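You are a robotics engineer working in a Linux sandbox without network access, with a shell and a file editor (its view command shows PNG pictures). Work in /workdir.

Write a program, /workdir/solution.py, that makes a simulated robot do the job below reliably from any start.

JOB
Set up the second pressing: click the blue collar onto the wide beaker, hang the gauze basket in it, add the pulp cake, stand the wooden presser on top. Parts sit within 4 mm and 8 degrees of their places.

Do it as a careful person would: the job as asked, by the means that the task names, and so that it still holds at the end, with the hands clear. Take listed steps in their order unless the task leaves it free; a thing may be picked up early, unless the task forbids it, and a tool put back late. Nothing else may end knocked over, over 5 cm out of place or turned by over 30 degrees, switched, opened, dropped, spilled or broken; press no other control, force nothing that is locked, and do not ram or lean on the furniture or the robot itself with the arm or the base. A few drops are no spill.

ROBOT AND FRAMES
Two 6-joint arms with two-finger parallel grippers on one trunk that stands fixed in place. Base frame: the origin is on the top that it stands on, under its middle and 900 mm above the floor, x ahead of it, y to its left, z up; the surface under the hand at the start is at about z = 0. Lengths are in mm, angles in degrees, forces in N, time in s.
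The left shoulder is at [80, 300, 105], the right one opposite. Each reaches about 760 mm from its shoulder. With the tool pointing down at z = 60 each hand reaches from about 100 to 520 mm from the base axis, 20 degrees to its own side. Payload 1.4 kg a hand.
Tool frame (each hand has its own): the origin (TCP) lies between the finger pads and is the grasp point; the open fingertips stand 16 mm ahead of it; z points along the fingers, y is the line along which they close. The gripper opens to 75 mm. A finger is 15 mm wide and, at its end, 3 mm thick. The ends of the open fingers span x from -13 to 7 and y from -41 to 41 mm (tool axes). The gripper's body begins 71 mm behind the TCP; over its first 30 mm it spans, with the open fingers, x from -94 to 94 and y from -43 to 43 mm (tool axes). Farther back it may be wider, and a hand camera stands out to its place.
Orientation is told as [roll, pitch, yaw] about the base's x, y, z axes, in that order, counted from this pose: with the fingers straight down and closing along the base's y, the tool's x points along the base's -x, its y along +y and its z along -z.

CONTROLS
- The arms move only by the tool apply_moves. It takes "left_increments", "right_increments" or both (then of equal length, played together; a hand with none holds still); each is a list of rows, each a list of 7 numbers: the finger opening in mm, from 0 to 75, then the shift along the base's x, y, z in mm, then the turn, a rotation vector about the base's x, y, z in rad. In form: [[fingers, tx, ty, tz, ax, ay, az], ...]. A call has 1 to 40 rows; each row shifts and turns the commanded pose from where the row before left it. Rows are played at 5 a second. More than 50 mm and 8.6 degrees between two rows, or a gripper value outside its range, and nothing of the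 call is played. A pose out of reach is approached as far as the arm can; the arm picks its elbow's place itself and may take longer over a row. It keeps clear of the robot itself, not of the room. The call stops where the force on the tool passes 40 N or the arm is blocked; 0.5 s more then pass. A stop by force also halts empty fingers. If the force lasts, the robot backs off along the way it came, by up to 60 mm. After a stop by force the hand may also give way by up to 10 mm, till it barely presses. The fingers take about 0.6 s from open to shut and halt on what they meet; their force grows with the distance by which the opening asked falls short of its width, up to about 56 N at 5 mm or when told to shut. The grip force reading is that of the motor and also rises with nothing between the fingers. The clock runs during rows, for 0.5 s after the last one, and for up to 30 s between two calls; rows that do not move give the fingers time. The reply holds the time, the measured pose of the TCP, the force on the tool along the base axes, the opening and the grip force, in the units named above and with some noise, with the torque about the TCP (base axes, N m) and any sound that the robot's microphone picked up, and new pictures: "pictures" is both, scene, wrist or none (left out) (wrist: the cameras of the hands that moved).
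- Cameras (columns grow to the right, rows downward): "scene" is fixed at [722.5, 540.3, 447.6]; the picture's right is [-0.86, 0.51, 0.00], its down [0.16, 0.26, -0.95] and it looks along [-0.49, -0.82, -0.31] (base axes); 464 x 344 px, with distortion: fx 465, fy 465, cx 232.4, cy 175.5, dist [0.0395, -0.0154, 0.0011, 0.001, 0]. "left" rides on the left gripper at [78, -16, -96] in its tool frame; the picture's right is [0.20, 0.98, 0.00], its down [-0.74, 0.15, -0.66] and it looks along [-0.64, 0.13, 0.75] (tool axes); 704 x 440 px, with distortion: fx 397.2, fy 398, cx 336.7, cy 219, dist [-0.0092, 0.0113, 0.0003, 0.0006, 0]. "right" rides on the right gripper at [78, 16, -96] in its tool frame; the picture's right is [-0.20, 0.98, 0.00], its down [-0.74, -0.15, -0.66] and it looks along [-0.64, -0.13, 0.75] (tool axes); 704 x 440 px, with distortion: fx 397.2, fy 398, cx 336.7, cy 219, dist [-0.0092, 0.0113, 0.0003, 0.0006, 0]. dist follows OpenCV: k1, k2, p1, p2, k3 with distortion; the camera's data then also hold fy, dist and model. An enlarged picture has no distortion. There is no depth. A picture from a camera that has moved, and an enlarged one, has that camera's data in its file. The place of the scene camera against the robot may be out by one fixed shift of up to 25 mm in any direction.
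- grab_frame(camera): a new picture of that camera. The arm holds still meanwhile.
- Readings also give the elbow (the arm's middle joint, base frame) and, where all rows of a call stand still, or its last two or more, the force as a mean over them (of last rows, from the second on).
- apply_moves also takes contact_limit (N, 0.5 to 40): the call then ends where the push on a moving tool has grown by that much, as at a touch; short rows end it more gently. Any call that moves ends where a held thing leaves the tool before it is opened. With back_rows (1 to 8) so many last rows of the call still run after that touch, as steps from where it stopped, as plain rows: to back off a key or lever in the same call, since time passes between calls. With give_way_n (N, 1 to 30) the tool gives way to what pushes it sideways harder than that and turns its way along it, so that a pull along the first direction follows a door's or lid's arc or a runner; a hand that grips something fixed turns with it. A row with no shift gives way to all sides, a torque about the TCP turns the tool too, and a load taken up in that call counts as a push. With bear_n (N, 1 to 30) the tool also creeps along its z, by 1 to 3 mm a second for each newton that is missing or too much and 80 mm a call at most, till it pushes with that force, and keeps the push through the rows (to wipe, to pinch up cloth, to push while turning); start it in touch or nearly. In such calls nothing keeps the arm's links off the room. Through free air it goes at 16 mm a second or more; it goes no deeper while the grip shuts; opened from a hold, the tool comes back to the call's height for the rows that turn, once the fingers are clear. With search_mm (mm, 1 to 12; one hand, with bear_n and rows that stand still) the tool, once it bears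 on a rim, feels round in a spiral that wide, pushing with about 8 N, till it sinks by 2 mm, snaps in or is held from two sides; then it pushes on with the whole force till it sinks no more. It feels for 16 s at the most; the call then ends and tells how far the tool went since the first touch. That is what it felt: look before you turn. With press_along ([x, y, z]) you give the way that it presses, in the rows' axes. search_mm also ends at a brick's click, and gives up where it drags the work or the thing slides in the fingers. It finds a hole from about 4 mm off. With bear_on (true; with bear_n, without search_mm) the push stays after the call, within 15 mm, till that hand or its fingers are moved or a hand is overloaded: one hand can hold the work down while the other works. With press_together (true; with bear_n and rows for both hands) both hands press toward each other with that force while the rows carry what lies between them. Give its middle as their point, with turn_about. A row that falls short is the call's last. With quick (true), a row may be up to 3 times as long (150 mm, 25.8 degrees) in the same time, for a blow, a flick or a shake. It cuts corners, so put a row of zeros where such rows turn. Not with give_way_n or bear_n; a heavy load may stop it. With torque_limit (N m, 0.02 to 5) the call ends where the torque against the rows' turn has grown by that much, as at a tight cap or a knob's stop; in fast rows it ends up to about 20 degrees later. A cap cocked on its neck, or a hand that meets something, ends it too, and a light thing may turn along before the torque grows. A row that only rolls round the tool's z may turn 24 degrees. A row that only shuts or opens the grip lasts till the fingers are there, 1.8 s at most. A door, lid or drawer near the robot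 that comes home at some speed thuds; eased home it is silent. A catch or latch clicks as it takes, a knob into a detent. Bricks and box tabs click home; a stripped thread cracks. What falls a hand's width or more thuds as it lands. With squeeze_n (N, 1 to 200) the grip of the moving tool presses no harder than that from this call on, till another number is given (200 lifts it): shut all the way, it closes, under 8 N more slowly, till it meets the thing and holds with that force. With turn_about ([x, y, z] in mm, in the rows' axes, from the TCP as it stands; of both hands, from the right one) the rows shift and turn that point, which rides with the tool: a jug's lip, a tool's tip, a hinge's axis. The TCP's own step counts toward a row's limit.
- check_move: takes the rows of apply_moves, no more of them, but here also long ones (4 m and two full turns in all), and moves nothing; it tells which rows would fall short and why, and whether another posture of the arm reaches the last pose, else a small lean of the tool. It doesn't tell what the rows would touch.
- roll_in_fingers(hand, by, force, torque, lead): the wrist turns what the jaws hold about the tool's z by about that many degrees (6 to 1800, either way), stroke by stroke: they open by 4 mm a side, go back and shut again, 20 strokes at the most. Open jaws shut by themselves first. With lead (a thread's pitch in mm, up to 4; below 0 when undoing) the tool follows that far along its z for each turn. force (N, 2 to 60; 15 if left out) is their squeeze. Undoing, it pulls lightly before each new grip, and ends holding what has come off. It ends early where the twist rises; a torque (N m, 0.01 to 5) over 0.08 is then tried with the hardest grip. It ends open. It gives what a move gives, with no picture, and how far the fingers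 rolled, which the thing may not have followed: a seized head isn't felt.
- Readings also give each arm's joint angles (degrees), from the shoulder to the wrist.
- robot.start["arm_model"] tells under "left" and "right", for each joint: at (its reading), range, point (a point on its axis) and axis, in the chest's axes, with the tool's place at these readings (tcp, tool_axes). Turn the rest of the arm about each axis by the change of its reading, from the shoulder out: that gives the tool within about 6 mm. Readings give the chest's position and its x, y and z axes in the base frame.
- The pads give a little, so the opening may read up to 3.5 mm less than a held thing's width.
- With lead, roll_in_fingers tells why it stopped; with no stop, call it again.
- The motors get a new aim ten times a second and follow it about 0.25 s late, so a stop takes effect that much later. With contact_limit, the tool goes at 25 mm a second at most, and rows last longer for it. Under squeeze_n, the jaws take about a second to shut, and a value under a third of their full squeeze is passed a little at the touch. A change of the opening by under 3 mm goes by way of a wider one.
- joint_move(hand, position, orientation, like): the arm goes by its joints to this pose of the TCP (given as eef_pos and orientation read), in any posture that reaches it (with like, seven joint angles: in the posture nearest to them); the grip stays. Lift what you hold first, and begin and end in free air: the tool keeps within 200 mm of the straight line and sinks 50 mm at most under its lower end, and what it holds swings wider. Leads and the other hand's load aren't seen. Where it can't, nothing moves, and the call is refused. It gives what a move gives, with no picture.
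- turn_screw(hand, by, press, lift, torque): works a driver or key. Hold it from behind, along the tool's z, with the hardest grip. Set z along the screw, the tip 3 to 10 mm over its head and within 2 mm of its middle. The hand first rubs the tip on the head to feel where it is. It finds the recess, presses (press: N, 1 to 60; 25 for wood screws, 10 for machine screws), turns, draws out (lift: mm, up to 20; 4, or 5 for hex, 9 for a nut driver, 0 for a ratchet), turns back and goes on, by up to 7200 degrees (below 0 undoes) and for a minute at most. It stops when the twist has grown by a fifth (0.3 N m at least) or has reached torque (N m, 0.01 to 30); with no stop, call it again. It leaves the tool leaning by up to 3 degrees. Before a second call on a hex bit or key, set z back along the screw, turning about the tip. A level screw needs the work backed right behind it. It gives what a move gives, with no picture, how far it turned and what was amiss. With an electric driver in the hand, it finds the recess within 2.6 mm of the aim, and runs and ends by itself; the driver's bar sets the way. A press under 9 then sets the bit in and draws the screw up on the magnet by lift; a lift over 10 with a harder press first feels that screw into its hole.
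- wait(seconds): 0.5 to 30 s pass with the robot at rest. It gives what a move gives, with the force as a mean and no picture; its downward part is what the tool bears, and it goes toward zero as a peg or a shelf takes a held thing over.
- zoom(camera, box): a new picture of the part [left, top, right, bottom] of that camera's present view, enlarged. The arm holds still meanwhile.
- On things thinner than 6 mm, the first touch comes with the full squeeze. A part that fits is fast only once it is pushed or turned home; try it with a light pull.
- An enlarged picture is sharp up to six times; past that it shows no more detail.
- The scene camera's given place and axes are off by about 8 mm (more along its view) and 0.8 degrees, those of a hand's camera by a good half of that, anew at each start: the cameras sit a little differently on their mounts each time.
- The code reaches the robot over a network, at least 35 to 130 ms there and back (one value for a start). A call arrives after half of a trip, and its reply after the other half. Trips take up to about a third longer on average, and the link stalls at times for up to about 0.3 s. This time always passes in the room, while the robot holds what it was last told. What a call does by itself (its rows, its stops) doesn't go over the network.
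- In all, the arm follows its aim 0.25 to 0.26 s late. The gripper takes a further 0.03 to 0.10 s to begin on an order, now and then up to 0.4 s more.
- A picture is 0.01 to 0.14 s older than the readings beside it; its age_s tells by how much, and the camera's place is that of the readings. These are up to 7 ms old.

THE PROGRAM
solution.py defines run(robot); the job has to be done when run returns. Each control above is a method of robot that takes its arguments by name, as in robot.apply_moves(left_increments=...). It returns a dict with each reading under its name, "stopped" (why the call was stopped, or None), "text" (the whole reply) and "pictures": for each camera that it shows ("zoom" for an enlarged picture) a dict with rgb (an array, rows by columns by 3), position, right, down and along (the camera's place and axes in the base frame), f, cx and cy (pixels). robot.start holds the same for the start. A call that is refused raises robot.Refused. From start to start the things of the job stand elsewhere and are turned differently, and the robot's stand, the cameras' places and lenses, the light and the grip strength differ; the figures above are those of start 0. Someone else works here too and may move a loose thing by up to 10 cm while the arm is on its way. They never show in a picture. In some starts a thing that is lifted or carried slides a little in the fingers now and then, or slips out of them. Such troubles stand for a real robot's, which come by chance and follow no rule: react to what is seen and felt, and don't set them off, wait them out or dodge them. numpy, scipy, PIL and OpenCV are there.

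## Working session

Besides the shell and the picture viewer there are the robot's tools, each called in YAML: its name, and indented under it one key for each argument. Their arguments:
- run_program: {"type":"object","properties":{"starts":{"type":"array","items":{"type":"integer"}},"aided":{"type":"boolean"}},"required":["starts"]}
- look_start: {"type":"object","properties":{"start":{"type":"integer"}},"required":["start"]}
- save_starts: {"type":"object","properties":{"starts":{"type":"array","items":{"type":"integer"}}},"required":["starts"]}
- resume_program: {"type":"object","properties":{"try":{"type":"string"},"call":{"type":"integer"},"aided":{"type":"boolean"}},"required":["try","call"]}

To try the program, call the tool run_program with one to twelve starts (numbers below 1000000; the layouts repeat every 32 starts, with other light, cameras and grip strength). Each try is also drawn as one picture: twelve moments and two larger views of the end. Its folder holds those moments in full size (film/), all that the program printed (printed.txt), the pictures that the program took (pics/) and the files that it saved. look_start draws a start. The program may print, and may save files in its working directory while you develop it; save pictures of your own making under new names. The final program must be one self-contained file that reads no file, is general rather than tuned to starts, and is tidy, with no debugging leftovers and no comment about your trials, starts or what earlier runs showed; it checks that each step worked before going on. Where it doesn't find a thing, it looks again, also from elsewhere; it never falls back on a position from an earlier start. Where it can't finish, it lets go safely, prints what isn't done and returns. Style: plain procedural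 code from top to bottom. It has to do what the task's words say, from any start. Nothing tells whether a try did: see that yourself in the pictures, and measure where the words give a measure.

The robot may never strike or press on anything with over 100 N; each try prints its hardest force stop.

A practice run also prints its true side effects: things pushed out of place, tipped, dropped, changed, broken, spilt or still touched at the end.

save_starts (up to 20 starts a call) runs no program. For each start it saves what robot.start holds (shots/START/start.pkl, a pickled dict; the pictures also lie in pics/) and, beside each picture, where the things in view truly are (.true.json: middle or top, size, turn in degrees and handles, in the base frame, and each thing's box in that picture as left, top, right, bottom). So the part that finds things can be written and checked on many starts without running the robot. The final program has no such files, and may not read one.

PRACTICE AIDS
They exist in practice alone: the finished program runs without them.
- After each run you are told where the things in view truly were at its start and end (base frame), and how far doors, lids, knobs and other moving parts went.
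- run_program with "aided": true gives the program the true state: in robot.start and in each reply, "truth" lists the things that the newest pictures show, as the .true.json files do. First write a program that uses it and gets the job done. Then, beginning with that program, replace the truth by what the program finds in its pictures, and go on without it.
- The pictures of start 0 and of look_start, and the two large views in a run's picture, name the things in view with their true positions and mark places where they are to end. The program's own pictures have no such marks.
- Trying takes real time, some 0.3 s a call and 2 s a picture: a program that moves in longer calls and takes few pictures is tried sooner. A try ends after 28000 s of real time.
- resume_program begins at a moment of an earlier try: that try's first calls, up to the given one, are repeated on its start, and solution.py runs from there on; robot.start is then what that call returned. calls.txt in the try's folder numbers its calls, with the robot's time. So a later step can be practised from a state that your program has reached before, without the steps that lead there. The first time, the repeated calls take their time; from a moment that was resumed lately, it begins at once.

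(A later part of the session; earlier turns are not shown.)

```bash
cd /workdir && ls && cat mk.sh lg.sh && wc -l src/*.py dbg.py && cat src/10_head.py src/20_arms.py
```

```text
a1.py
a2.py
arms.pkl
dbg.py
dets.pkl
dev.py
em.py
em2.py
em3.py
em4.py
ex1.py
ex10.py
ex11.py
ex12.py
ex2.py
ex3.py
ex4.py
ex5.py
ex6.py
ex7.py
ex8.py
ex9.py
exr.py
fing.py
fing2.py
geo.py
k1.pkl
k1.py
k10.pkl
k10.py
k11.py
k2.py
k3.py
k4.py
k5.py
k6.py
k7.py
k8.pkl
k8.py
k9.py
kin.py
lg.sh
lib.py
mk.sh
mont.py
mounts.pkl
mv.py
pics
pl.py
pl2.py
res.py
runs
shots
solution.py
src
src_old1
src_old2
start0
tab.py
tv.py
v
#!/bin/bash
cd /workdir; if [ "$1" = final ]; then cat src/*.py > solution.py; else cat src/*.py dbg.py $1 > solution.py; fi; python3 -c "import ast;ast.parse(open('solution.py').read())"
#!/bin/bash
# lg.sh RUNGLOB from to : compact log
f=$(ls -d runs/$1*)/printed.txt
awk -v a="$2" -v b="$3" 'BEGIN{on=(a=="")} a!=""&&$0~a{on=1} b!=""&&on&&$0~b{exit} on' $f | awk '/^ *fit /{k=$2; if(k==last){buf=$0; next} if(buf!="")print buf; buf=$0; last=k; next} {if(buf!="")print buf; buf=""; last=""; print}' | grep -v "^$" | sed 's/  */ /g; s/\[ /[/g' | cut -c1-200
  181 src/10_head.py
  184 src/20_arms.py
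  280 src/30_vision.py
  157 src/40_world.py
  210 src/50_plan.py
  386 src/60_job.py
  116 dbg.py
 1514 total
"""Sets up the second pressing: collar onto the beaker, basket into the collar,
pulp cake into the basket, presser onto the cake.

Every part is round, so the hand cameras find it by fitting circles of known size.
Lengths are in mm and poses are (position, rotation matrix) in the base frame.
"""
from types import SimpleNamespace

import cv2
import numpy as np
from scipy.ndimage import gaussian_filter1d, maximum_filter
from scipy.optimize import least_squares

HANDS = ("left", "right")
UP = np.array([0.0, 0.0, 1.0])
TOOL_DOWN = np.diag([-1.0, 1.0, -1.0])
JOINTS = [0, 1, 3, 4, 5, 6]  # the six of the seven joint readings that move
BACKLASH = np.array([0.19, 0.05, 0.04, 0.09, 0.1, 0.1])  # degrees by which each link trails its joint's reading
SLACK = BACKLASH + [0.27, 0.9, 0.82, 0.65, 0.55, 0.5]  # and by which it trails its command
# What is unknown about an arm, as mean and spread: the zeros of its joints and a twist of the hand, in degrees,
# and the error of the tool's place in the starting posture, in mm.
ERROR_MEAN = np.array([0, 0.6, -0.5, 2, 0, 0.5, 0, -0.3, 0, 0.5, 0, -1.5])
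ERROR_SPREAD = np.array([0.85, 0.7, 0.7, 2.2, 2.5, 2.1, 0.45, 0.45, 0.3, 1.5, 2, 1.7])

# The parts, measured from the middle of their foot.
#   rings:   (radius, height, kind of edge that the circle makes in a picture)
#   profile: (radius, height) of the outside, from the foot up
#   search:  height and radii of the circles by which the part is first spotted
#   handle:  (inner radius, outer radius, height, colour)
#   mouth:   (radius, height) of the opening through which other parts show
PARTS = {
    "collar": dict(
        feature="blue", search=(13, (62.5, 40)), handle=(64, 127, 14, "blue"), mouth=(39, 12),
        rings=[(62.5, 15, "outline"), (62.0, 0.5, "outline"),
               (42.3, 15, "hole"), (40, 12.8, "hole"), (40, 10, "hole")],
        profile=[(62.0, 0.5), (62.5, 15)]),
    "beaker": dict(
        feature="light", search=(80, (55.4,)), rings=[(55.4, 79.6, "ridge")],
        profile=[(56, 0), (56, 80)]),
    "basket": dict(
        feature="steel", search=(58, (38.6,)), handle=(57, 118, 57, "red"), mouth=(37, 58),
        rings=[(38.6, 58, "ridge"), (47, 43, "step")],
        profile=[(36, 0), (38, 3), (38, 42), (47, 42.5), (47, 43), (38.5, 43.5), (39.5, 58)]),
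    "cake": dict(
        feature="pulp", search=(22, (24,)),
        rings=[(23.5, 25, "outline"), (24.3, 21, "outline"), (24.3, 2, "outline")],
        profile=[(24.3, 2), (24.3, 21), (23.5, 25)]),
    "presser": dict(
        feature="wood", search=(12, (33.5,)),
        rings=[(33.5, 1, "outline"), (33.5, 13.5, "outline"), (30, 16, "outline"),
               (15.2, 65, "outline"), (15.2, 73, "outline"), (11.5, 77.5, "outline")],
        profile=[(33.5, 1), (33.5, 13.5), (30, 16), (15, 16.5), (10, 25), (10, 58),
                 (15.2, 65), (15.2, 73), (11.5, 77.5)]),
    "tumbler": dict(
        feature="light", search=(104, (37.2,)), rings=[(37.2, 104, "ridge")],
        profile=[(32, 0), (37, 105)]),
    "pot": dict(
        feature="light", search=(100, (100,)), handle=(130, 250, 108, "red"), rings=[(100, 99.5, "outline")],
        profile=[(85, 0), (88, 96), (100, 99.5)]),
}
CLUTTER = ("tumbler", "pot")  # the tall things that stand near the work; the pot carries a strainer with a long handle

# How each part is taken and where it goes.
#   pinch:   radius and height on the part of the spot that the fingers close on
#   depth:   how far ahead of the TCP that spot lies;  pitch: the best lean of the fingers
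#   opening: of the fingers on the way in;  width: the least and the most while they hold;  squeeze: in N
#   onto:    the part that it is centred on
#   entry, seat: height of its foot over that part's foot as it reaches the rim and when it is home
STEPS = {
    "collar": dict(pinch=(51.2, 10), depth=10, pitch=15, opening=46, width=(16, 28), squeeze=40,
                   onto="beaker", entry=80, seat=70),
    "basket": dict(pinch=(38.3, 54), depth=11, pitch=15, opening=26, width=(0.9, 10), squeeze=25,
                   onto="collar", entry=15, seat=-25),
    "cake": dict(pinch=(0, 16), depth=11, pitch=15, opening=75, width=(42, 57), squeeze=12,
                 onto="basket", entry=58, seat=4),
    "presser": dict(pinch=(0, 69), depth=-18, pitch=8, opening=52, width=(16, 35), squeeze=40,
                    onto="basket", entry=58, seat=30),
}
CAKE_TOP = 30  # over the foot of the basket that it lies in
LEVEL = (2, 0.3)  # the doubt in height and tilt about a part that is known to stand level
ATTEMPTS = 9
PITCHES = (0, 8, 15, 22, 30)
CLEAR = 125  # a height above all the dishes on the counter
LOW_DISHES = 65  # and one above the bowls and plates
FAR_SIDE = 490  # the x from which tall appliances may stand

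# Postures, the same for both arms.
PARKED = np.array([0, -28, 95, 80, 90, 0.0])
FIRST_LOOK = np.array([10, -25, 95, 82, 80, 60.0])
SURVEY = np.array([[42, -29, 104, 82, 62, 112], [20, -5, 80, 82, 63, 112],
                   [0, -22, 92, 82, 75, 112], [5, -28, 104, 82, 100, 112.0]])
WIDER_SURVEY = np.array([[0, -22, 92, 82, 100, -112], [-15, -29, 104, 82, 118, -112], [-10, -15, 90, 84, 90, 0],
                         [25, -10, 90, 84, 90, 0], [60, -5, 85, 84, 90, 0], [70, -15, 90, 82, 80, -100.0]])

# The right hand's camera in its tool frame; the left one is its mirror image.
MOUNT_POSITION = np.array([78.3, 16.1, -96.1])
MOUNT_AXES = np.array([[-0.2029, 0.9792, 0.0], [-0.7386, -0.1530, -0.6565], [-0.6428, -0.1332, 0.7543]]).T
# A finger in the tool frame, y counted from its pad: its outline as the camera sees it, and convex pieces.
FINGER_OUTLINE = np.array([[8, 17.6, -40.5], [7.7, 6.6, -13.5], [7.2, 1.6, 15.6], [5, 0, 15.6],
                           [-4.9, 0, 16.4], [-17.8, -0.5, -0.5], [-48.5, 1.6, -35.5]])
FINGER_PIECES = [np.array([[7.5, 2.5, 16.5], [7, 0, 16.5], [-5, 0, 16.5], [-5, 2.5, 16.5],
                           [8, 6.6, -13.5], [8, 0, -13.5], [-29, 0, -13.5], [-29, 6.6, -13.5]]),
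                 np.array([[8, 6.6, -13.5], [8, 0, -13.5], [-29, 0, -13.5], [-29, 6.6, -13.5],
                           [9, 24, -52], [9, 0, -52], [-70, 0, -52], [-70, 24, -52]]),
                 np.array([[x, y, z] for x in (11, -94) for y in (-60, 27) for z in (-51, -62)])]


class Setback(Exception):
    """A step didn't go as planned, and is worth another try."""


class DeadEnd(Exception):
    """The job can't be finished."""


# ---------------------------------------------------------------- geometry

def unit(v):
    return v / (np.linalg.norm(v, axis=-1, keepdims=True) + 1e-12)


def rotation(vector):
    return cv2.Rodrigues(np.array(vector, float))[0]


def rotation_vector(matrix):
    skew = np.array([matrix[2, 1] - matrix[1, 2], matrix[0, 2] - matrix[2, 0], matrix[1, 0] - matrix[0, 1]]) / 2
    sine, cosine = np.linalg.norm(skew), (np.trace(matrix) - 1) / 2
    if sine < 1e-3 and cosine < 0:
        return cv2.Rodrigues(np.ascontiguousarray(matrix))[0].ravel()
    return skew * np.arctan2(sine, cosine) / max(sine, 1e-12)


def about_z(degrees):
    return rotation([0, 0, np.radians(degrees)])


def swing(a, b):
    """The shortest rotation that takes direction a to direction b."""
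    axis = np.cross(a, b)
    return rotation(unit(axis) * np.arctan2(np.linalg.norm(axis), a @ b))


def angle_between(a, b):
    return np.degrees(np.arctan2(np.linalg.norm(np.cross(a, b)), a @ b))


def heading(v):
    return np.degrees(np.arctan2(v[..., 1], v[..., 0]))


def direction(degrees):
    a = np.radians(degrees)
    return np.stack([np.cos(a), np.sin(a), np.zeros_like(a)], -1)


def place_points(pose, points):
    return pose[0] + points @ pose[1].T


def compose(a, b):
    return a[0] + a[1] @ b[0], a[1] @ b[1]


def invert(pose):
    return -pose[1].T @ pose[0], pose[1].T


def circle(radius, height, count=48):
    return radius * direction(np.arange(count) * 360 / count) + height * UP


def raised(pose, height):
    return pose[0] + height * UP, pose[1]


def apart(a, b):
    """The distance between two places, seen from above."""
    return np.linalg.norm((a - b)[..., :2], axis=-1)


# ---------------------------------------------------------------- arms

def make_arm(robot, hand):
    model, chest = robot.start["arm_model"][hand], np.array(robot.start["chest position"])
    left, _, right = np.linalg.svd(np.array(model["tool_axes"]).T)
    limits = np.array(model["range"], float)[JOINTS]
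    arm = SimpleNamespace(
        robot=robot, hand=hand, zero=np.array(model["at"])[JOINTS], low=limits[:, 0] + 3, high=limits[:, 1] - 3,
        points=np.array(model["point"])[JOINTS] + chest, axes=unit(np.array(model["axis"], float)[JOINTS]),
        tool=(np.array(model["tcp"]) + chest, left @ right), mount=nominal_mount(hand),
        lead=np.zeros(6), grip=75.0, load=None, heard="")
    set_errors(arm, ERROR_MEAN)
    note(arm, robot.start)
    arm.command = chain(arm, arm.q)[0]
    return arm


def set_errors(arm, errors):
    arm.errors, arm.offsets, arm.twist = errors, errors[:6], rotation(np.radians(errors[6:9]))
    arm.shift = arm.tool[0] + errors[9:] - chain(arm, arm.zero + arm.offsets)[0][0]


def note(arm, reply):
    arm.q = np.array(reply[arm.hand + "_joint angles"])[JOINTS] - BACKLASH * np.clip(arm.lead / SLACK, -1, 1)
    arm.opening = reply[arm.hand + "_opening"]
    arm.heard += "".join(line for line in reply.get("text", "").splitlines() if line.startswith("heard"))
    return reply


def chain(arm, angles):
    """The tool's pose and the joints' points and axes, for one posture or many."""
    turns = np.radians(angles - arm.zero)[..., None, None]
    shift, turned = np.zeros(angles.shape[:-1] + (3,)), np.eye(3)
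    points, axes = [], []
    for i, (point, axis) in enumerate(zip(arm.points, arm.axes)):
        cross, turn = np.cross(np.eye(3), axis), turns[..., i, :, :]
        points.append(shift + turned @ point)
        turned = turned @ (np.eye(3) + np.sin(turn) * cross + (1 - np.cos(turn)) * (cross @ cross))
        axes.append(turned @ axis)
        shift = points[-1] - turned @ point
    return (shift + turned @ arm.tool[0], turned @ arm.tool[1]), np.stack(points, -2), np.stack(axes, -2)


def tool_pose(arm, q=None):
    """Where the tool truly is in this posture (the present one if none is given)."""
    position, axes = chain(arm, (arm.q if q is None else q) + arm.offsets)[0]
    return position + arm.shift, axes @ arm.twist


def solve(arm, pose, seed=None, lever=200.0):
    """Joint readings that come closest to one pose or many, and by how much they miss.

    A turn of one radian counts as much as `lever` mm: a short lever gives up the orientation first.
    """
    pose = pose[0] - arm.shift, pose[1] @ arm.twist.T
    if seed is None:
        seed = np.tile([0.0, 0, 90, 70, 90, 0], pose[0].shape[:-1] + (1,))
        seed[..., 0] = heading(pose[0] - arm.points[0]) * arm.axes[0][2]
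    q = np.clip(seed, arm.low, arm.high)
    for _ in range(30):
        (position, turned), points, axes = chain(arm, q + arm.offsets)
        miss = np.concatenate([pose[0] - position, lever / 2 * np.cross(turned, pose[1], axis=-2).sum(-1)], -1)
        slopes = np.concatenate([np.cross(axes, position[..., None, :] - points), lever * axes], -1)
        pull = (slopes @ miss[..., None])[..., 0]
        slopes = slopes * ~((q >= arm.high) & (pull > 0) | (q <= arm.low) & (pull < 0))[..., None]
        step = np.degrees(np.linalg.solve(slopes @ np.swapaxes(slopes, -1, -2) + 100 * np.eye(6),
                                          slopes @ miss[..., None])[..., 0])
        if np.abs(step).max() < 0.005:
            break
        q = np.clip(q + step / np.maximum(1, np.abs(step).max(-1, keepdims=True) / 20), arm.low, arm.high)
    return q, np.linalg.norm(pose[0] - position, axis=-1) + lever / 1.4 * np.linalg.norm(turned - pose[1], axis=(-2, -1))


def play(arm, rows, **options):
    """Plays rows of shift and turn with the present grip; returns the last reply. A stop is a setback."""
    for first in range(0, len(rows), 40):
        batch = rows[first:first + 40]
        increments = [[float(arm.grip), *map(float, row)] for row in batch]
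        reply = note(arm, arm.robot.apply_moves(**{arm.hand + "_increments": increments}, **options))
        if reply["stopped"]:
            arm.lead, arm.command = np.zeros(6), chain(arm, arm.q)[0]
            raise Setback(reply["stopped"])
        for row in batch:
            arm.command = arm.command[0] + row[:3], rotation(row[3:]) @ arm.command[1]
    return reply


def row_between(a, b):
    return np.r_[b[0] - a[0], rotation_vector(b[1] @ a[1].T)]


def rows_through(arm, commands):
    """The shifts and turns that take the commanded pose from each posture to the next."""
    poses = list(zip(*chain(arm, np.array(commands))[0]))
    return [row_between(a, b) for a, b in zip(poses, poses[1:])]


def shortened(rows):
    """The same move in rows that are short enough, with a still one at the end."""
    counts = [int(max(np.linalg.norm(row[:3]) / 45, np.linalg.norm(row[3:]) / 0.14)) + 1 for row in rows]
    return [row / count for row, count in zip(rows, counts) for _ in range(count)] + [np.zeros(6)]


def relax(arm):
    """Takes the command back to where the arm is, so that it no longer pushes on anything."""
    arm.lead = np.zeros(6)
    play(arm, shortened([row_between(arm.command, chain(arm, arm.q)[0])]))


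def follow(arm, path):
    """Takes the arm through these postures, commanding each joint ahead by as much as it trails."""
    start = reached = arm.q
    commands = [arm.q + arm.lead]
    for q in path:
        moves = np.abs(q - reached) > 0.08
        arm.lead = np.where(moves, SLACK * np.sign(q - reached), arm.lead)
        reached = np.where(moves, q, reached)
        commands.append(reached + arm.lead)
    play(arm, shortened(rows_through(arm, commands)))
    miss = np.abs(reached - arm.q).max()
    if miss > 3:
        relax(arm)
    elif miss < 0.6 and np.abs(reached - start).max() > 8:  # a long move that arrives leaves no push behind
        arm.command = chain(arm, arm.q + arm.lead)[0]


def can_reach(arm, postures):
    """Whether the arm can go through these postures without meeting the robot itself."""
    way = np.vstack([np.linspace(a, b, 4)[1:] for a, b in zip([arm.q, *postures], postures)])
    rows = [[float(arm.grip), *map(float, row)] for row in rows_through(arm, [arm.q + arm.lead, *way])]
    return "fall short" not in arm.robot.check_move(**{arm.hand + "_increments": rows})["text"]


def eased(steps):
    """Shares of a move, row by row, that start and end slowly."""
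    count = int(steps) + 1
    return (1 - np.cos(np.pi * np.arange(1, count + 1) / count))[:, None] / 2


def travel(arm, q):
    """Moves by the joints, for long ways above everything."""
    distance = np.linalg.norm(tool_pose(arm, q)[0] - tool_pose(arm)[0])
    follow(arm, arm.q + eased(max(distance / 24, np.abs(q - arm.q).max() / 4.5) + 1) * (q - arm.q))


def glide(arm, pose, pace=10.0, lever=200.0):
    """Moves the tool along a straight line, by about `pace` mm a row."""
    position, axes = tool_pose(arm)
    turn = rotation_vector(pose[1] @ axes.T)
    shares = eased(max(np.linalg.norm(pose[0] - position), 200 * np.linalg.norm(turn)) / pace)
    poses = position + shares * (pose[0] - position), np.array([rotation(s * turn) @ axes for s in shares])
    follow(arm, solve(arm, poses, np.tile(arm.q, (len(shares), 1)), lever)[0])


def creep(arm, point, goal, stride, push_limit=4):
    """Lowers a point of the tool frame to the goal in short steps, each aimed anew; stops where it meets something.

    Returns the way that is left to go.
    """
    push = 0.0
    while True:
        position, axes = tool_pose(arm)
        way = goal - position - axes @ point
        if way[2] > -1.2 or push > push_limit:
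            return way
        aim = position + way * [1, 1, 1 / np.ceil(-way[2] / stride)]
        follow(arm, [solve(arm, (aim, axes), arm.q, 100)[0]])
        push = max(0, push + tool_pose(arm)[0][2] - aim[2] - 0.7)


def home_in(arm, point, goal):
    """Creeps to a goal in free air, and does so again from above if it arrives beside it."""
    for tolerance in (1.0, 1.2, 1.5, np.inf):
        way = creep(arm, point, goal, 5)
        if np.hypot(*way[:2]) < tolerance:
            return way
        glide(arm, (tool_pose(arm)[0] + way + 9 * UP, tool_pose(arm)[1]), 5)


def set_grip(arm, opening, squeeze=200):
    arm.grip = opening
    play(arm, np.zeros((3, 6)), squeeze_n=squeeze)
```

```bash
cd /workdir && cat src/60_job.py
```

```text
# ---------------------------------------------------------------- moving about and looking

def above_all(cell, arm, pose):
    """The pose raised so that the hand and its load are above everything."""
    return raised(pose, max(0, safe_height(cell) - place_points(pose, carried_points(arm))[:, 2].min()))


def high_posture(cell, arm, pose):
    """A posture straight over the pose and above everything; the tool leans if it has to."""
    q, axes = solve(arm, pose)[0], pose[1]
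    for _ in range(2):
        q = solve(arm, (above_all(cell, arm, (pose[0], axes))[0], pose[1]), q, lever=40)[0]
        axes = tool_pose(arm, q)[1]
    return q


def rise(cell, arm):
    high = above_all(cell, arm, tool_pose(arm))
    if high[0][2] - tool_pose(arm)[0][2] > 5:
        glide(arm, high, 12, lever=40)


def park(arms):
    for arm in arms:
        if np.abs(arm.q - PARKED).max() > 4:
            travel(arm, PARKED)


def refit(view, name, pose, doubt):
    """The best fit of a part near the given pose, searching ever more widely for its edges."""
    fits = []
    for reach in (8, 16, 30):
        fits.append(fit_part(view, name, pose, doubt, reach))
        if fits[-1]["support"] > 0.75:
            break
    return max(fits, key=lambda fit: fit["support"] * min(1, fit["seen"] / max(0.7 * fits[0]["seen"], 0.01)))


def look(arm):
    """A new picture, from which the load's place in the fingers is measured anew."""
    view = take_view(arm)
    if not arm.load:
        return view
    name, pose = arm.load[0], compose(view["tool"], arm.load[1])
    fit = refit(view, name, pose, (4, 4))
    for slide, lean in ((8, 0), (4, 15), (4, -15)):
        if fit["support"] < 0.6:
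            turn = rotation(np.radians(lean) * view["tool"][1][:, 1])
            pinch = place_points(view["tool"], STEPS[name]["depth"] * UP)
            guess = pinch + turn @ (pose[0] - pinch) - slide * UP, turn @ pose[1]
            fit = max(fit, refit(view, name, guess, (6, 10)), key=lambda fit: fit["support"])
    if fit["support"] < 0.45 or arm.opening < STEPS[name]["width"][0]:
        raise Setback(f"the {name} has shifted in the fingers")
    arm.load = name, compose(invert(view["tool"]), fit["pose"])
    return hide(view, name, fit["pose"])


def look_at(cell, arm, name, near, earlier, steep=False):
    """Takes a picture of a part's place from a viewpoint that isn't among the earlier ones, and adds it to them."""
    earlier.append(viewpoint(cell, arm, name, near, earlier, steep))
    travel(arm, earlier[-1])
    return look(arm)


def adopt(cell, view, fit):
    """Notes a new sighting of a known part; returns where its foot is in the eyes of this arm."""
    name, earlier = fit["name"], cell.poses[fit["name"]]
    local = compose(invert(view["tool"]), fit["pose"])
    if earlier[0][2] < 20:
        cell.moves[name] += apart(fit["pose"][0], earlier[0]) > 12
        record(cell, view, fit)
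        calibrate(cell)
    pose = level(compose(tool_pose(view["arm"], view["q"]), local))
    set_pose(cell, name, (np.r_[pose[0][:2], earlier[0][2]], pose[1] if fit.get("handle") else earlier[1]))
    return pose[0]


def sight(cell, arm, name, near):
    """Looks for a part around its known place, until two sightings agree; returns whether it was seen."""
    viewpoints = []
    cell.lost.add(name)
    while len(viewpoints) < 4:
        expected = cell.poses[name][0]
        view = look_at(cell, arm, name, near, viewpoints)
        fits = [fit for fit in detect(view, name, expected, 130, (4, 2))
                if fit["score"] > 0.6 and plausible(cell, fit, expected[2], 14)]
        if fits and apart(adopt(cell, view, fits[0]), expected) < 15:
            break
    return name not in cell.lost


def over(cell, arm, name):
    """A posture from which the hand looks down on a part."""
    foot = cell.poses[name][0]
    axes = about_z(heading(foot - arm.points[0])) @ rotation([0, -0.3, 0]) @ TOOL_DOWN
    return high_posture(cell, arm, (foot, axes))


def find(cell, name):
    """Looks for a lost part: around its last place, then all over the counter."""
    if name in cell.poses:
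        park(cell.arms)
        cell.worker = min(cell.arms, key=lambda arm: abs(apart(arm.points[0], cell.poses[name][0]) - 250))
        sight(cell, cell.worker, name, over(cell, cell.worker, name))
    for postures in (SURVEY, WIDER_SURVEY):
        if name in cell.lost:
            park(cell.arms)
            search(cell, name, [view for arm in cell.arms for view in views_from(arm, postures)])
    if name in cell.lost:
        raise DeadEnd(f"the {name} is nowhere to be seen")


# ---------------------------------------------------------------- handling a part

def pick(cell, plan):
    arm, name, step = plan.arm, plan.name, STEPS[plan.name]
    arm.grip, arm.heard = step["opening"], ""

    def grasp(foot):
        return grasp_pose(name, foot, plan.pick_yaw, plan.pitch, plan.side)

    if plan.start[0][2] < 20:
        far_end = grasp_pose(name, plan.base + step["entry"] * UP, plan.put_yaw, plan.pitch, plan.side)
        for wanted, place, pose in ((step["onto"], plan.base, far_end), (name, plan.start[0], grasp(plan.start[0]))):
            if not sight(cell, arm, wanted, high_posture(cell, arm, pose)) or apart(cell.poses[wanted][0], place) > 15:
                raise Setback(f"the {wanted} isn't where it was")
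    foot = cell.poses[name][0]
    travel(arm, high_posture(cell, arm, grasp(foot)))
    glide(arm, raised(grasp(foot), hover_height(name)), 14)
    view = take_view(arm)
    if step["onto"] == "basket" and foot[2] > 20:
        view = hide(view, "basket", cell.poses["basket"], see_inside=True)
    fit = refit(view, name, cell.poses[name], (1.5, 1) if foot[2] < 20 else (4, 5))
    if fit["support"] < 0.5 or fit["seen"] < 0.25:
        cell.lost.add(name)
        raise Setback(f"the {name} isn't under the hand")
    foot = adopt(cell, view, fit)
    glide(arm, raised(grasp(foot), hover_height(name) - 10), 5)
    glide(arm, raised(grasp(foot), 8), 6)
    creep(arm, np.zeros(3), grasp(foot)[0], 5)
    set_grip(arm, 0, step["squeeze"])
    cell.moves[name] += 1
    if not step["width"][0] < arm.opening < step["width"][1]:
        set_grip(arm, step["opening"])
        raise Setback(f"the fingers missed the {name}")
    arm.load = name, compose(invert(tool_pose(arm)), (foot, cell.poses.pop(name)[1]))
    cell.free_spot = foot, plan.pick_yaw
    glide(arm, raised(tool_pose(arm), 18), 5)
    if foot[2] < 20:
        cell.free_spot = foot + swerve(cell, arm), plan.pick_yaw
    rise(cell, arm)


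def swerve(cell, arm):
    """Takes the load out from under whatever overhangs it; returns the shift."""
    position, axes = tool_pose(arm)
    shifts = np.vstack([np.zeros(3), circle(25, 0, 12), circle(50, 0, 12)])
    gaps = clearance(spread_points((position + shifts, axes), carried_points(arm)), obstacles(cell, arm, cell.poses))
    misses = solve(arm, (position + shifts, np.tile(axes, (len(shifts), 1, 1))), np.tile(arm.q, (len(shifts), 1)))[1]
    best = shifts[np.argmin(crowding(gaps, 20) + np.linalg.norm(shifts, axis=1) / 5 + misses)]
    if best.any():
        glide(arm, (position + best, axes), 6)
    return best


def holding(arm, foot, yaw):
    """The tool's pose at this heading in which its load is level, with its foot at the given place."""
    upright = swing(arm.load[1][1][:, 2], UP)
    axes = about_z(yaw + 90 - heading(upright[:, 1])) @ upright
    return foot - axes @ arm.load[1][0], axes


def line_up(cell, plan):
    """Holds the load level over its target, seeing both in one picture; returns whether the target showed."""
    arm, step = plan.arm, STEPS[plan.name]
    onto, shown = step["onto"], False
    plan.base = cell.poses[onto][0]
    for gap in (25, 16):
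        glide(arm, holding(arm, plan.base + (step["entry"] + gap) * UP, plan.put_yaw), 8)
        fit = refit(look(arm), onto, cell.poses[onto], LEVEL)
        if fit["support"] > 0.55 and apart(fit["pose"][0], cell.poses[onto][0]) < 10:
            plan.base, shown = fit["pose"][0], True
    return shown


def cake_release_height(arm):
    """How low the cake can go in the basket before the fingers, opened a little, would meet the rim."""
    points = (finger_points(arm.opening + 5, 2) - arm.load[1][0]) @ tool_pose(arm)[1].T
    return height_of("basket") - points[apart(points, 0) > 34.5, 2].min()


def lower(plan):
    """Lowers the lined-up load to where it is let go; returns whether it got there."""
    arm, step, foot = plan.arm, STEPS[plan.name], plan.arm.load[1][0]
    glide(arm, holding(arm, plan.base + (step["entry"] + 11) * UP, plan.put_yaw), 4)
    home_in(arm, foot, plan.base + (step["entry"] + 5) * UP)
    if plan.name == "cake":
        way = home_in(arm, foot, plan.base + cake_release_height(arm) * UP)
    else:
        way = creep(arm, foot, plan.base + (step["seat"] - 1) * UP, 4 if plan.name == "collar" else 7)
    for _ in range(3):
        if plan.name == "collar" and not clicked(arm):
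            glide(arm, raised(tool_pose(arm), -5), 3)
    relax(arm)
    return clicked(arm) if plan.name == "collar" else way[2] > -8


def clicked(arm):
    return "snap" in arm.heard or "click" in arm.heard


def let_go(cell, arm):
    name, pose = arm.load[0], compose(tool_pose(arm), arm.load[1])
    set_grip(arm, arm.opening + 5 if name == "cake" else STEPS[name]["opening"])
    cell.poses[name], arm.load = level(pose, pose[0][2] if pose[0][2] > 20 else 0), None
    if name == "cake" and pose[0][2] > 20:
        set_grip(arm, 40, STEPS[name]["squeeze"])  # away from the basket's wall
    glide(arm, raised(tool_pose(arm), 35), 7)
    rise(cell, arm)


def put(cell, plan):
    arm, name, step = plan.arm, plan.name, STEPS[plan.name]
    onto, confirmed = step["onto"], False
    for _ in range(5):
        rise(cell, arm)
        travel(arm, high_posture(cell, arm, holding(arm, cell.poses[onto][0] + (step["entry"] + 25) * UP, plan.put_yaw)))
        if line_up(cell, plan) or confirmed:
            cell.moves[onto] += 1
            if lower(plan):
                let_go(cell, arm)
                return
            glide(arm, raised(tool_pose(arm), 25), 5)
        rise(cell, arm)
        confirmed = sight(cell, arm, onto, arm.q)
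        if not confirmed:
            raise Setback(f"the {onto} isn't where it was")
        if apart(cell.poses[onto][0], plan.base) > 15:
            plan = plan_transfer(cell, name, held=plan)
    raise Setback(f"the {name} won't go home")


def withdraw(cell):
    """Sets down what the working hand still holds, and lifts it above everything."""
    arm = cell.worker
    if arm.load:
        play(arm, np.zeros((4, 6)))
        name, pose = arm.load[0], compose(tool_pose(arm), arm.load[1])
        step = STEPS[name]
        seat = cell.poses[step["onto"]][0] + step["seat"] * UP
        if arm.opening < 0.9:
            cell.poses[name], arm.load = level(pose, seat[2]), None  # it may have fallen onto the stack
        elif name == "collar" and clicked(arm):
            let_go(cell, arm)
        else:
            foot, yaw = cell.free_spot
            rise(cell, arm)
            travel(arm, high_posture(cell, arm, holding(arm, foot, yaw)))
            glide(arm, holding(arm, foot + 25 * UP, yaw))
            creep(arm, arm.load[1][0], foot, 6)
            relax(arm)
            let_go(cell, arm)
    rise(cell, arm)


def seat_errors(cell, arm, name, viewpoints):
    """One look at a part on the stack: its way from its place and its tilt, or None if it doesn't show there."""
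    onto = STEPS[name]["onto"]
    view = look_at(cell, arm, "collar" if name == "collar" else "basket", arm.q, viewpoints, steep=True)
    base = cell.poses[onto]
    if onto == "basket":
        fit = refit(view, onto, base, LEVEL)
        if fit["support"] < 0.5:
            cell.lost.add(onto)
            raise Setback("the basket isn't where it was")
        adopt(cell, view, fit)
        view, base = hide(view, onto, fit["pose"], see_inside=True), fit["pose"]
    seat = base[0] + STEPS[name]["seat"] * UP
    fits = [fit for fit in detect(view, name, seat, 25 if onto == "basket" else 120, (0.3, 0.3) if name == "cake" else (6, 6))
            if abs(fit["pose"][0][2] - seat[2]) < 20]
    if fits:
        position, axes = fits[0]["pose"]
        cell.poses[name] = position, level(fits[0]["pose"] if fits[0]["handle"] else cell.poses[name])[1]
        return np.r_[position - seat, np.degrees(axes[:2, 2])]


def in_place(cell, name, tolerance):
    """Whether a part that was let go over the stack sits in its place. If it isn't there at all, it is lost."""
    arm, onto, viewpoints, errors = cell.worker, STEPS[name]["onto"], [], []
    arm.grip = 0
    while len(viewpoints) < 2:
        error = seat_errors(cell, arm, name, viewpoints)
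        if error is not None:
            errors.append(error)
            mean = np.mean(errors, 0)
            centred = np.hypot(*mean[:2]) < tolerance or onto != "basket"  # collar and basket centre themselves
            if centred and abs(mean[2]) < 7 and np.hypot(*mean[3:]) < 2 + tolerance and (name != "collar" or clicked(arm)):
                return True
    if not errors:
        cell.poses[name] = level(cell.poses[name], 0)
        cell.lost.add(name)
    return False


def nudge(cell):
    """Pushes the cake to the middle of the basket with the tips of the shut fingers."""
    park(cell.arms)
    plan = plan_nudge(cell)
    arm = cell.worker = plan.arm
    offset = (cell.poses["cake"][0] - cell.poses["basket"][0]) * [1, 1, 0]

    def tip_at(place):
        return place - plan.axes @ plan.tip, plan.axes

    arm.grip = 0
    above = tip_at(cell.poses["basket"][0] + 12 * unit(offset) + (height_of("basket") + 15) * UP)
    travel(arm, high_posture(cell, arm, above))
    glide(arm, above)
    fit = refit(take_view(arm), "basket", cell.poses["basket"], LEVEL)
    if fit["support"] < 0.5:
        raise Setback("the basket isn't under the hand")
    spot = fit["pose"][0] + nudge_spot(offset)
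    glide(arm, tip_at(spot - 4 * unit(offset) + 24 * UP), 5)
    home_in(arm, plan.tip, spot + 9 * UP)
    creep(arm, plan.tip, spot, 3, push_limit=1.5)
    relax(arm)
    for _ in range(7):
        points = place_points(tool_pose(arm), finger_points(0, 1)) - fit["pose"][0]
        left = apart(points, 0)[points[:, 2] < max(CAKE_TOP - 2, points[:, 2].min() + 2)].min() - radius_of("cake")
        if left > 1.5:
            way = np.clip(spot - place_points(tool_pose(arm), plan.tip), [-9, -9, -0.7], 9)
            way -= unit(offset) * (way @ unit(offset) + min(left - 0.5, 3))
            glide(arm, (tool_pose(arm)[0] + way, tool_pose(arm)[1]), 4)
    relax(arm)
    glide(arm, raised(tool_pose(arm), 40), 7)


# ---------------------------------------------------------------- the job

def do_step(cell, name):
    """Puts one part in its place, starting over after each setback."""
    onto = STEPS[name]["onto"]
    for attempt in range(ATTEMPTS):
        try:
            withdraw(cell)
            if onto in cell.lost:
                find(cell, onto)
            if name in cell.poses and cell.poses[name][0][2] > 20:
                if in_place(cell, name, min(2.6 + 0.3 * attempt, 4)):
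                    height = cell.poses[onto][0][2] + STEPS[name]["seat"]
                    cell.stack.append(name)
                    set_pose(cell, name, level(cell.poses[onto if onto == "basket" else name], height))
                    return
                if name == "cake" and name not in cell.lost:
                    nudge(cell)
                    continue
            if name in cell.lost:
                find(cell, name)
            park(cell.arms)
            plan = plan_transfer(cell, name)
            cell.worker = plan.arm
            pick(cell, plan)
            put(cell, plan)
        except Setback as why:
            print(f"Trying the {name} again: {why}.")
    raise DeadEnd(f"the {name} didn't get to its place in {ATTEMPTS} tries")


def run(robot):
    arms = [make_arm(robot, hand) for hand in HANDS]
    cell = SimpleNamespace(arms=arms, worker=arms[0], poses={}, clutter=[], stack=["beaker"], lost={"beaker", *STEPS},
                           sightings=[], moves=dict.fromkeys(PARTS, 0), free_spot=None)
    try:
        survey(cell)
        for name in STEPS:
            do_step(cell, name)
        print("The second pressing is set up.")
    except (Setback, DeadEnd) as why:
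        print(f"Giving up: {why}. Not in place:", ", ".join(name for name in STEPS if name not in cell.stack))
    for _ in range(3):
        try:
            withdraw(cell)
            park(cell.arms)
            return
        except Setback as why:
            print(f"Stopped while clearing the hands: {why}.")
```

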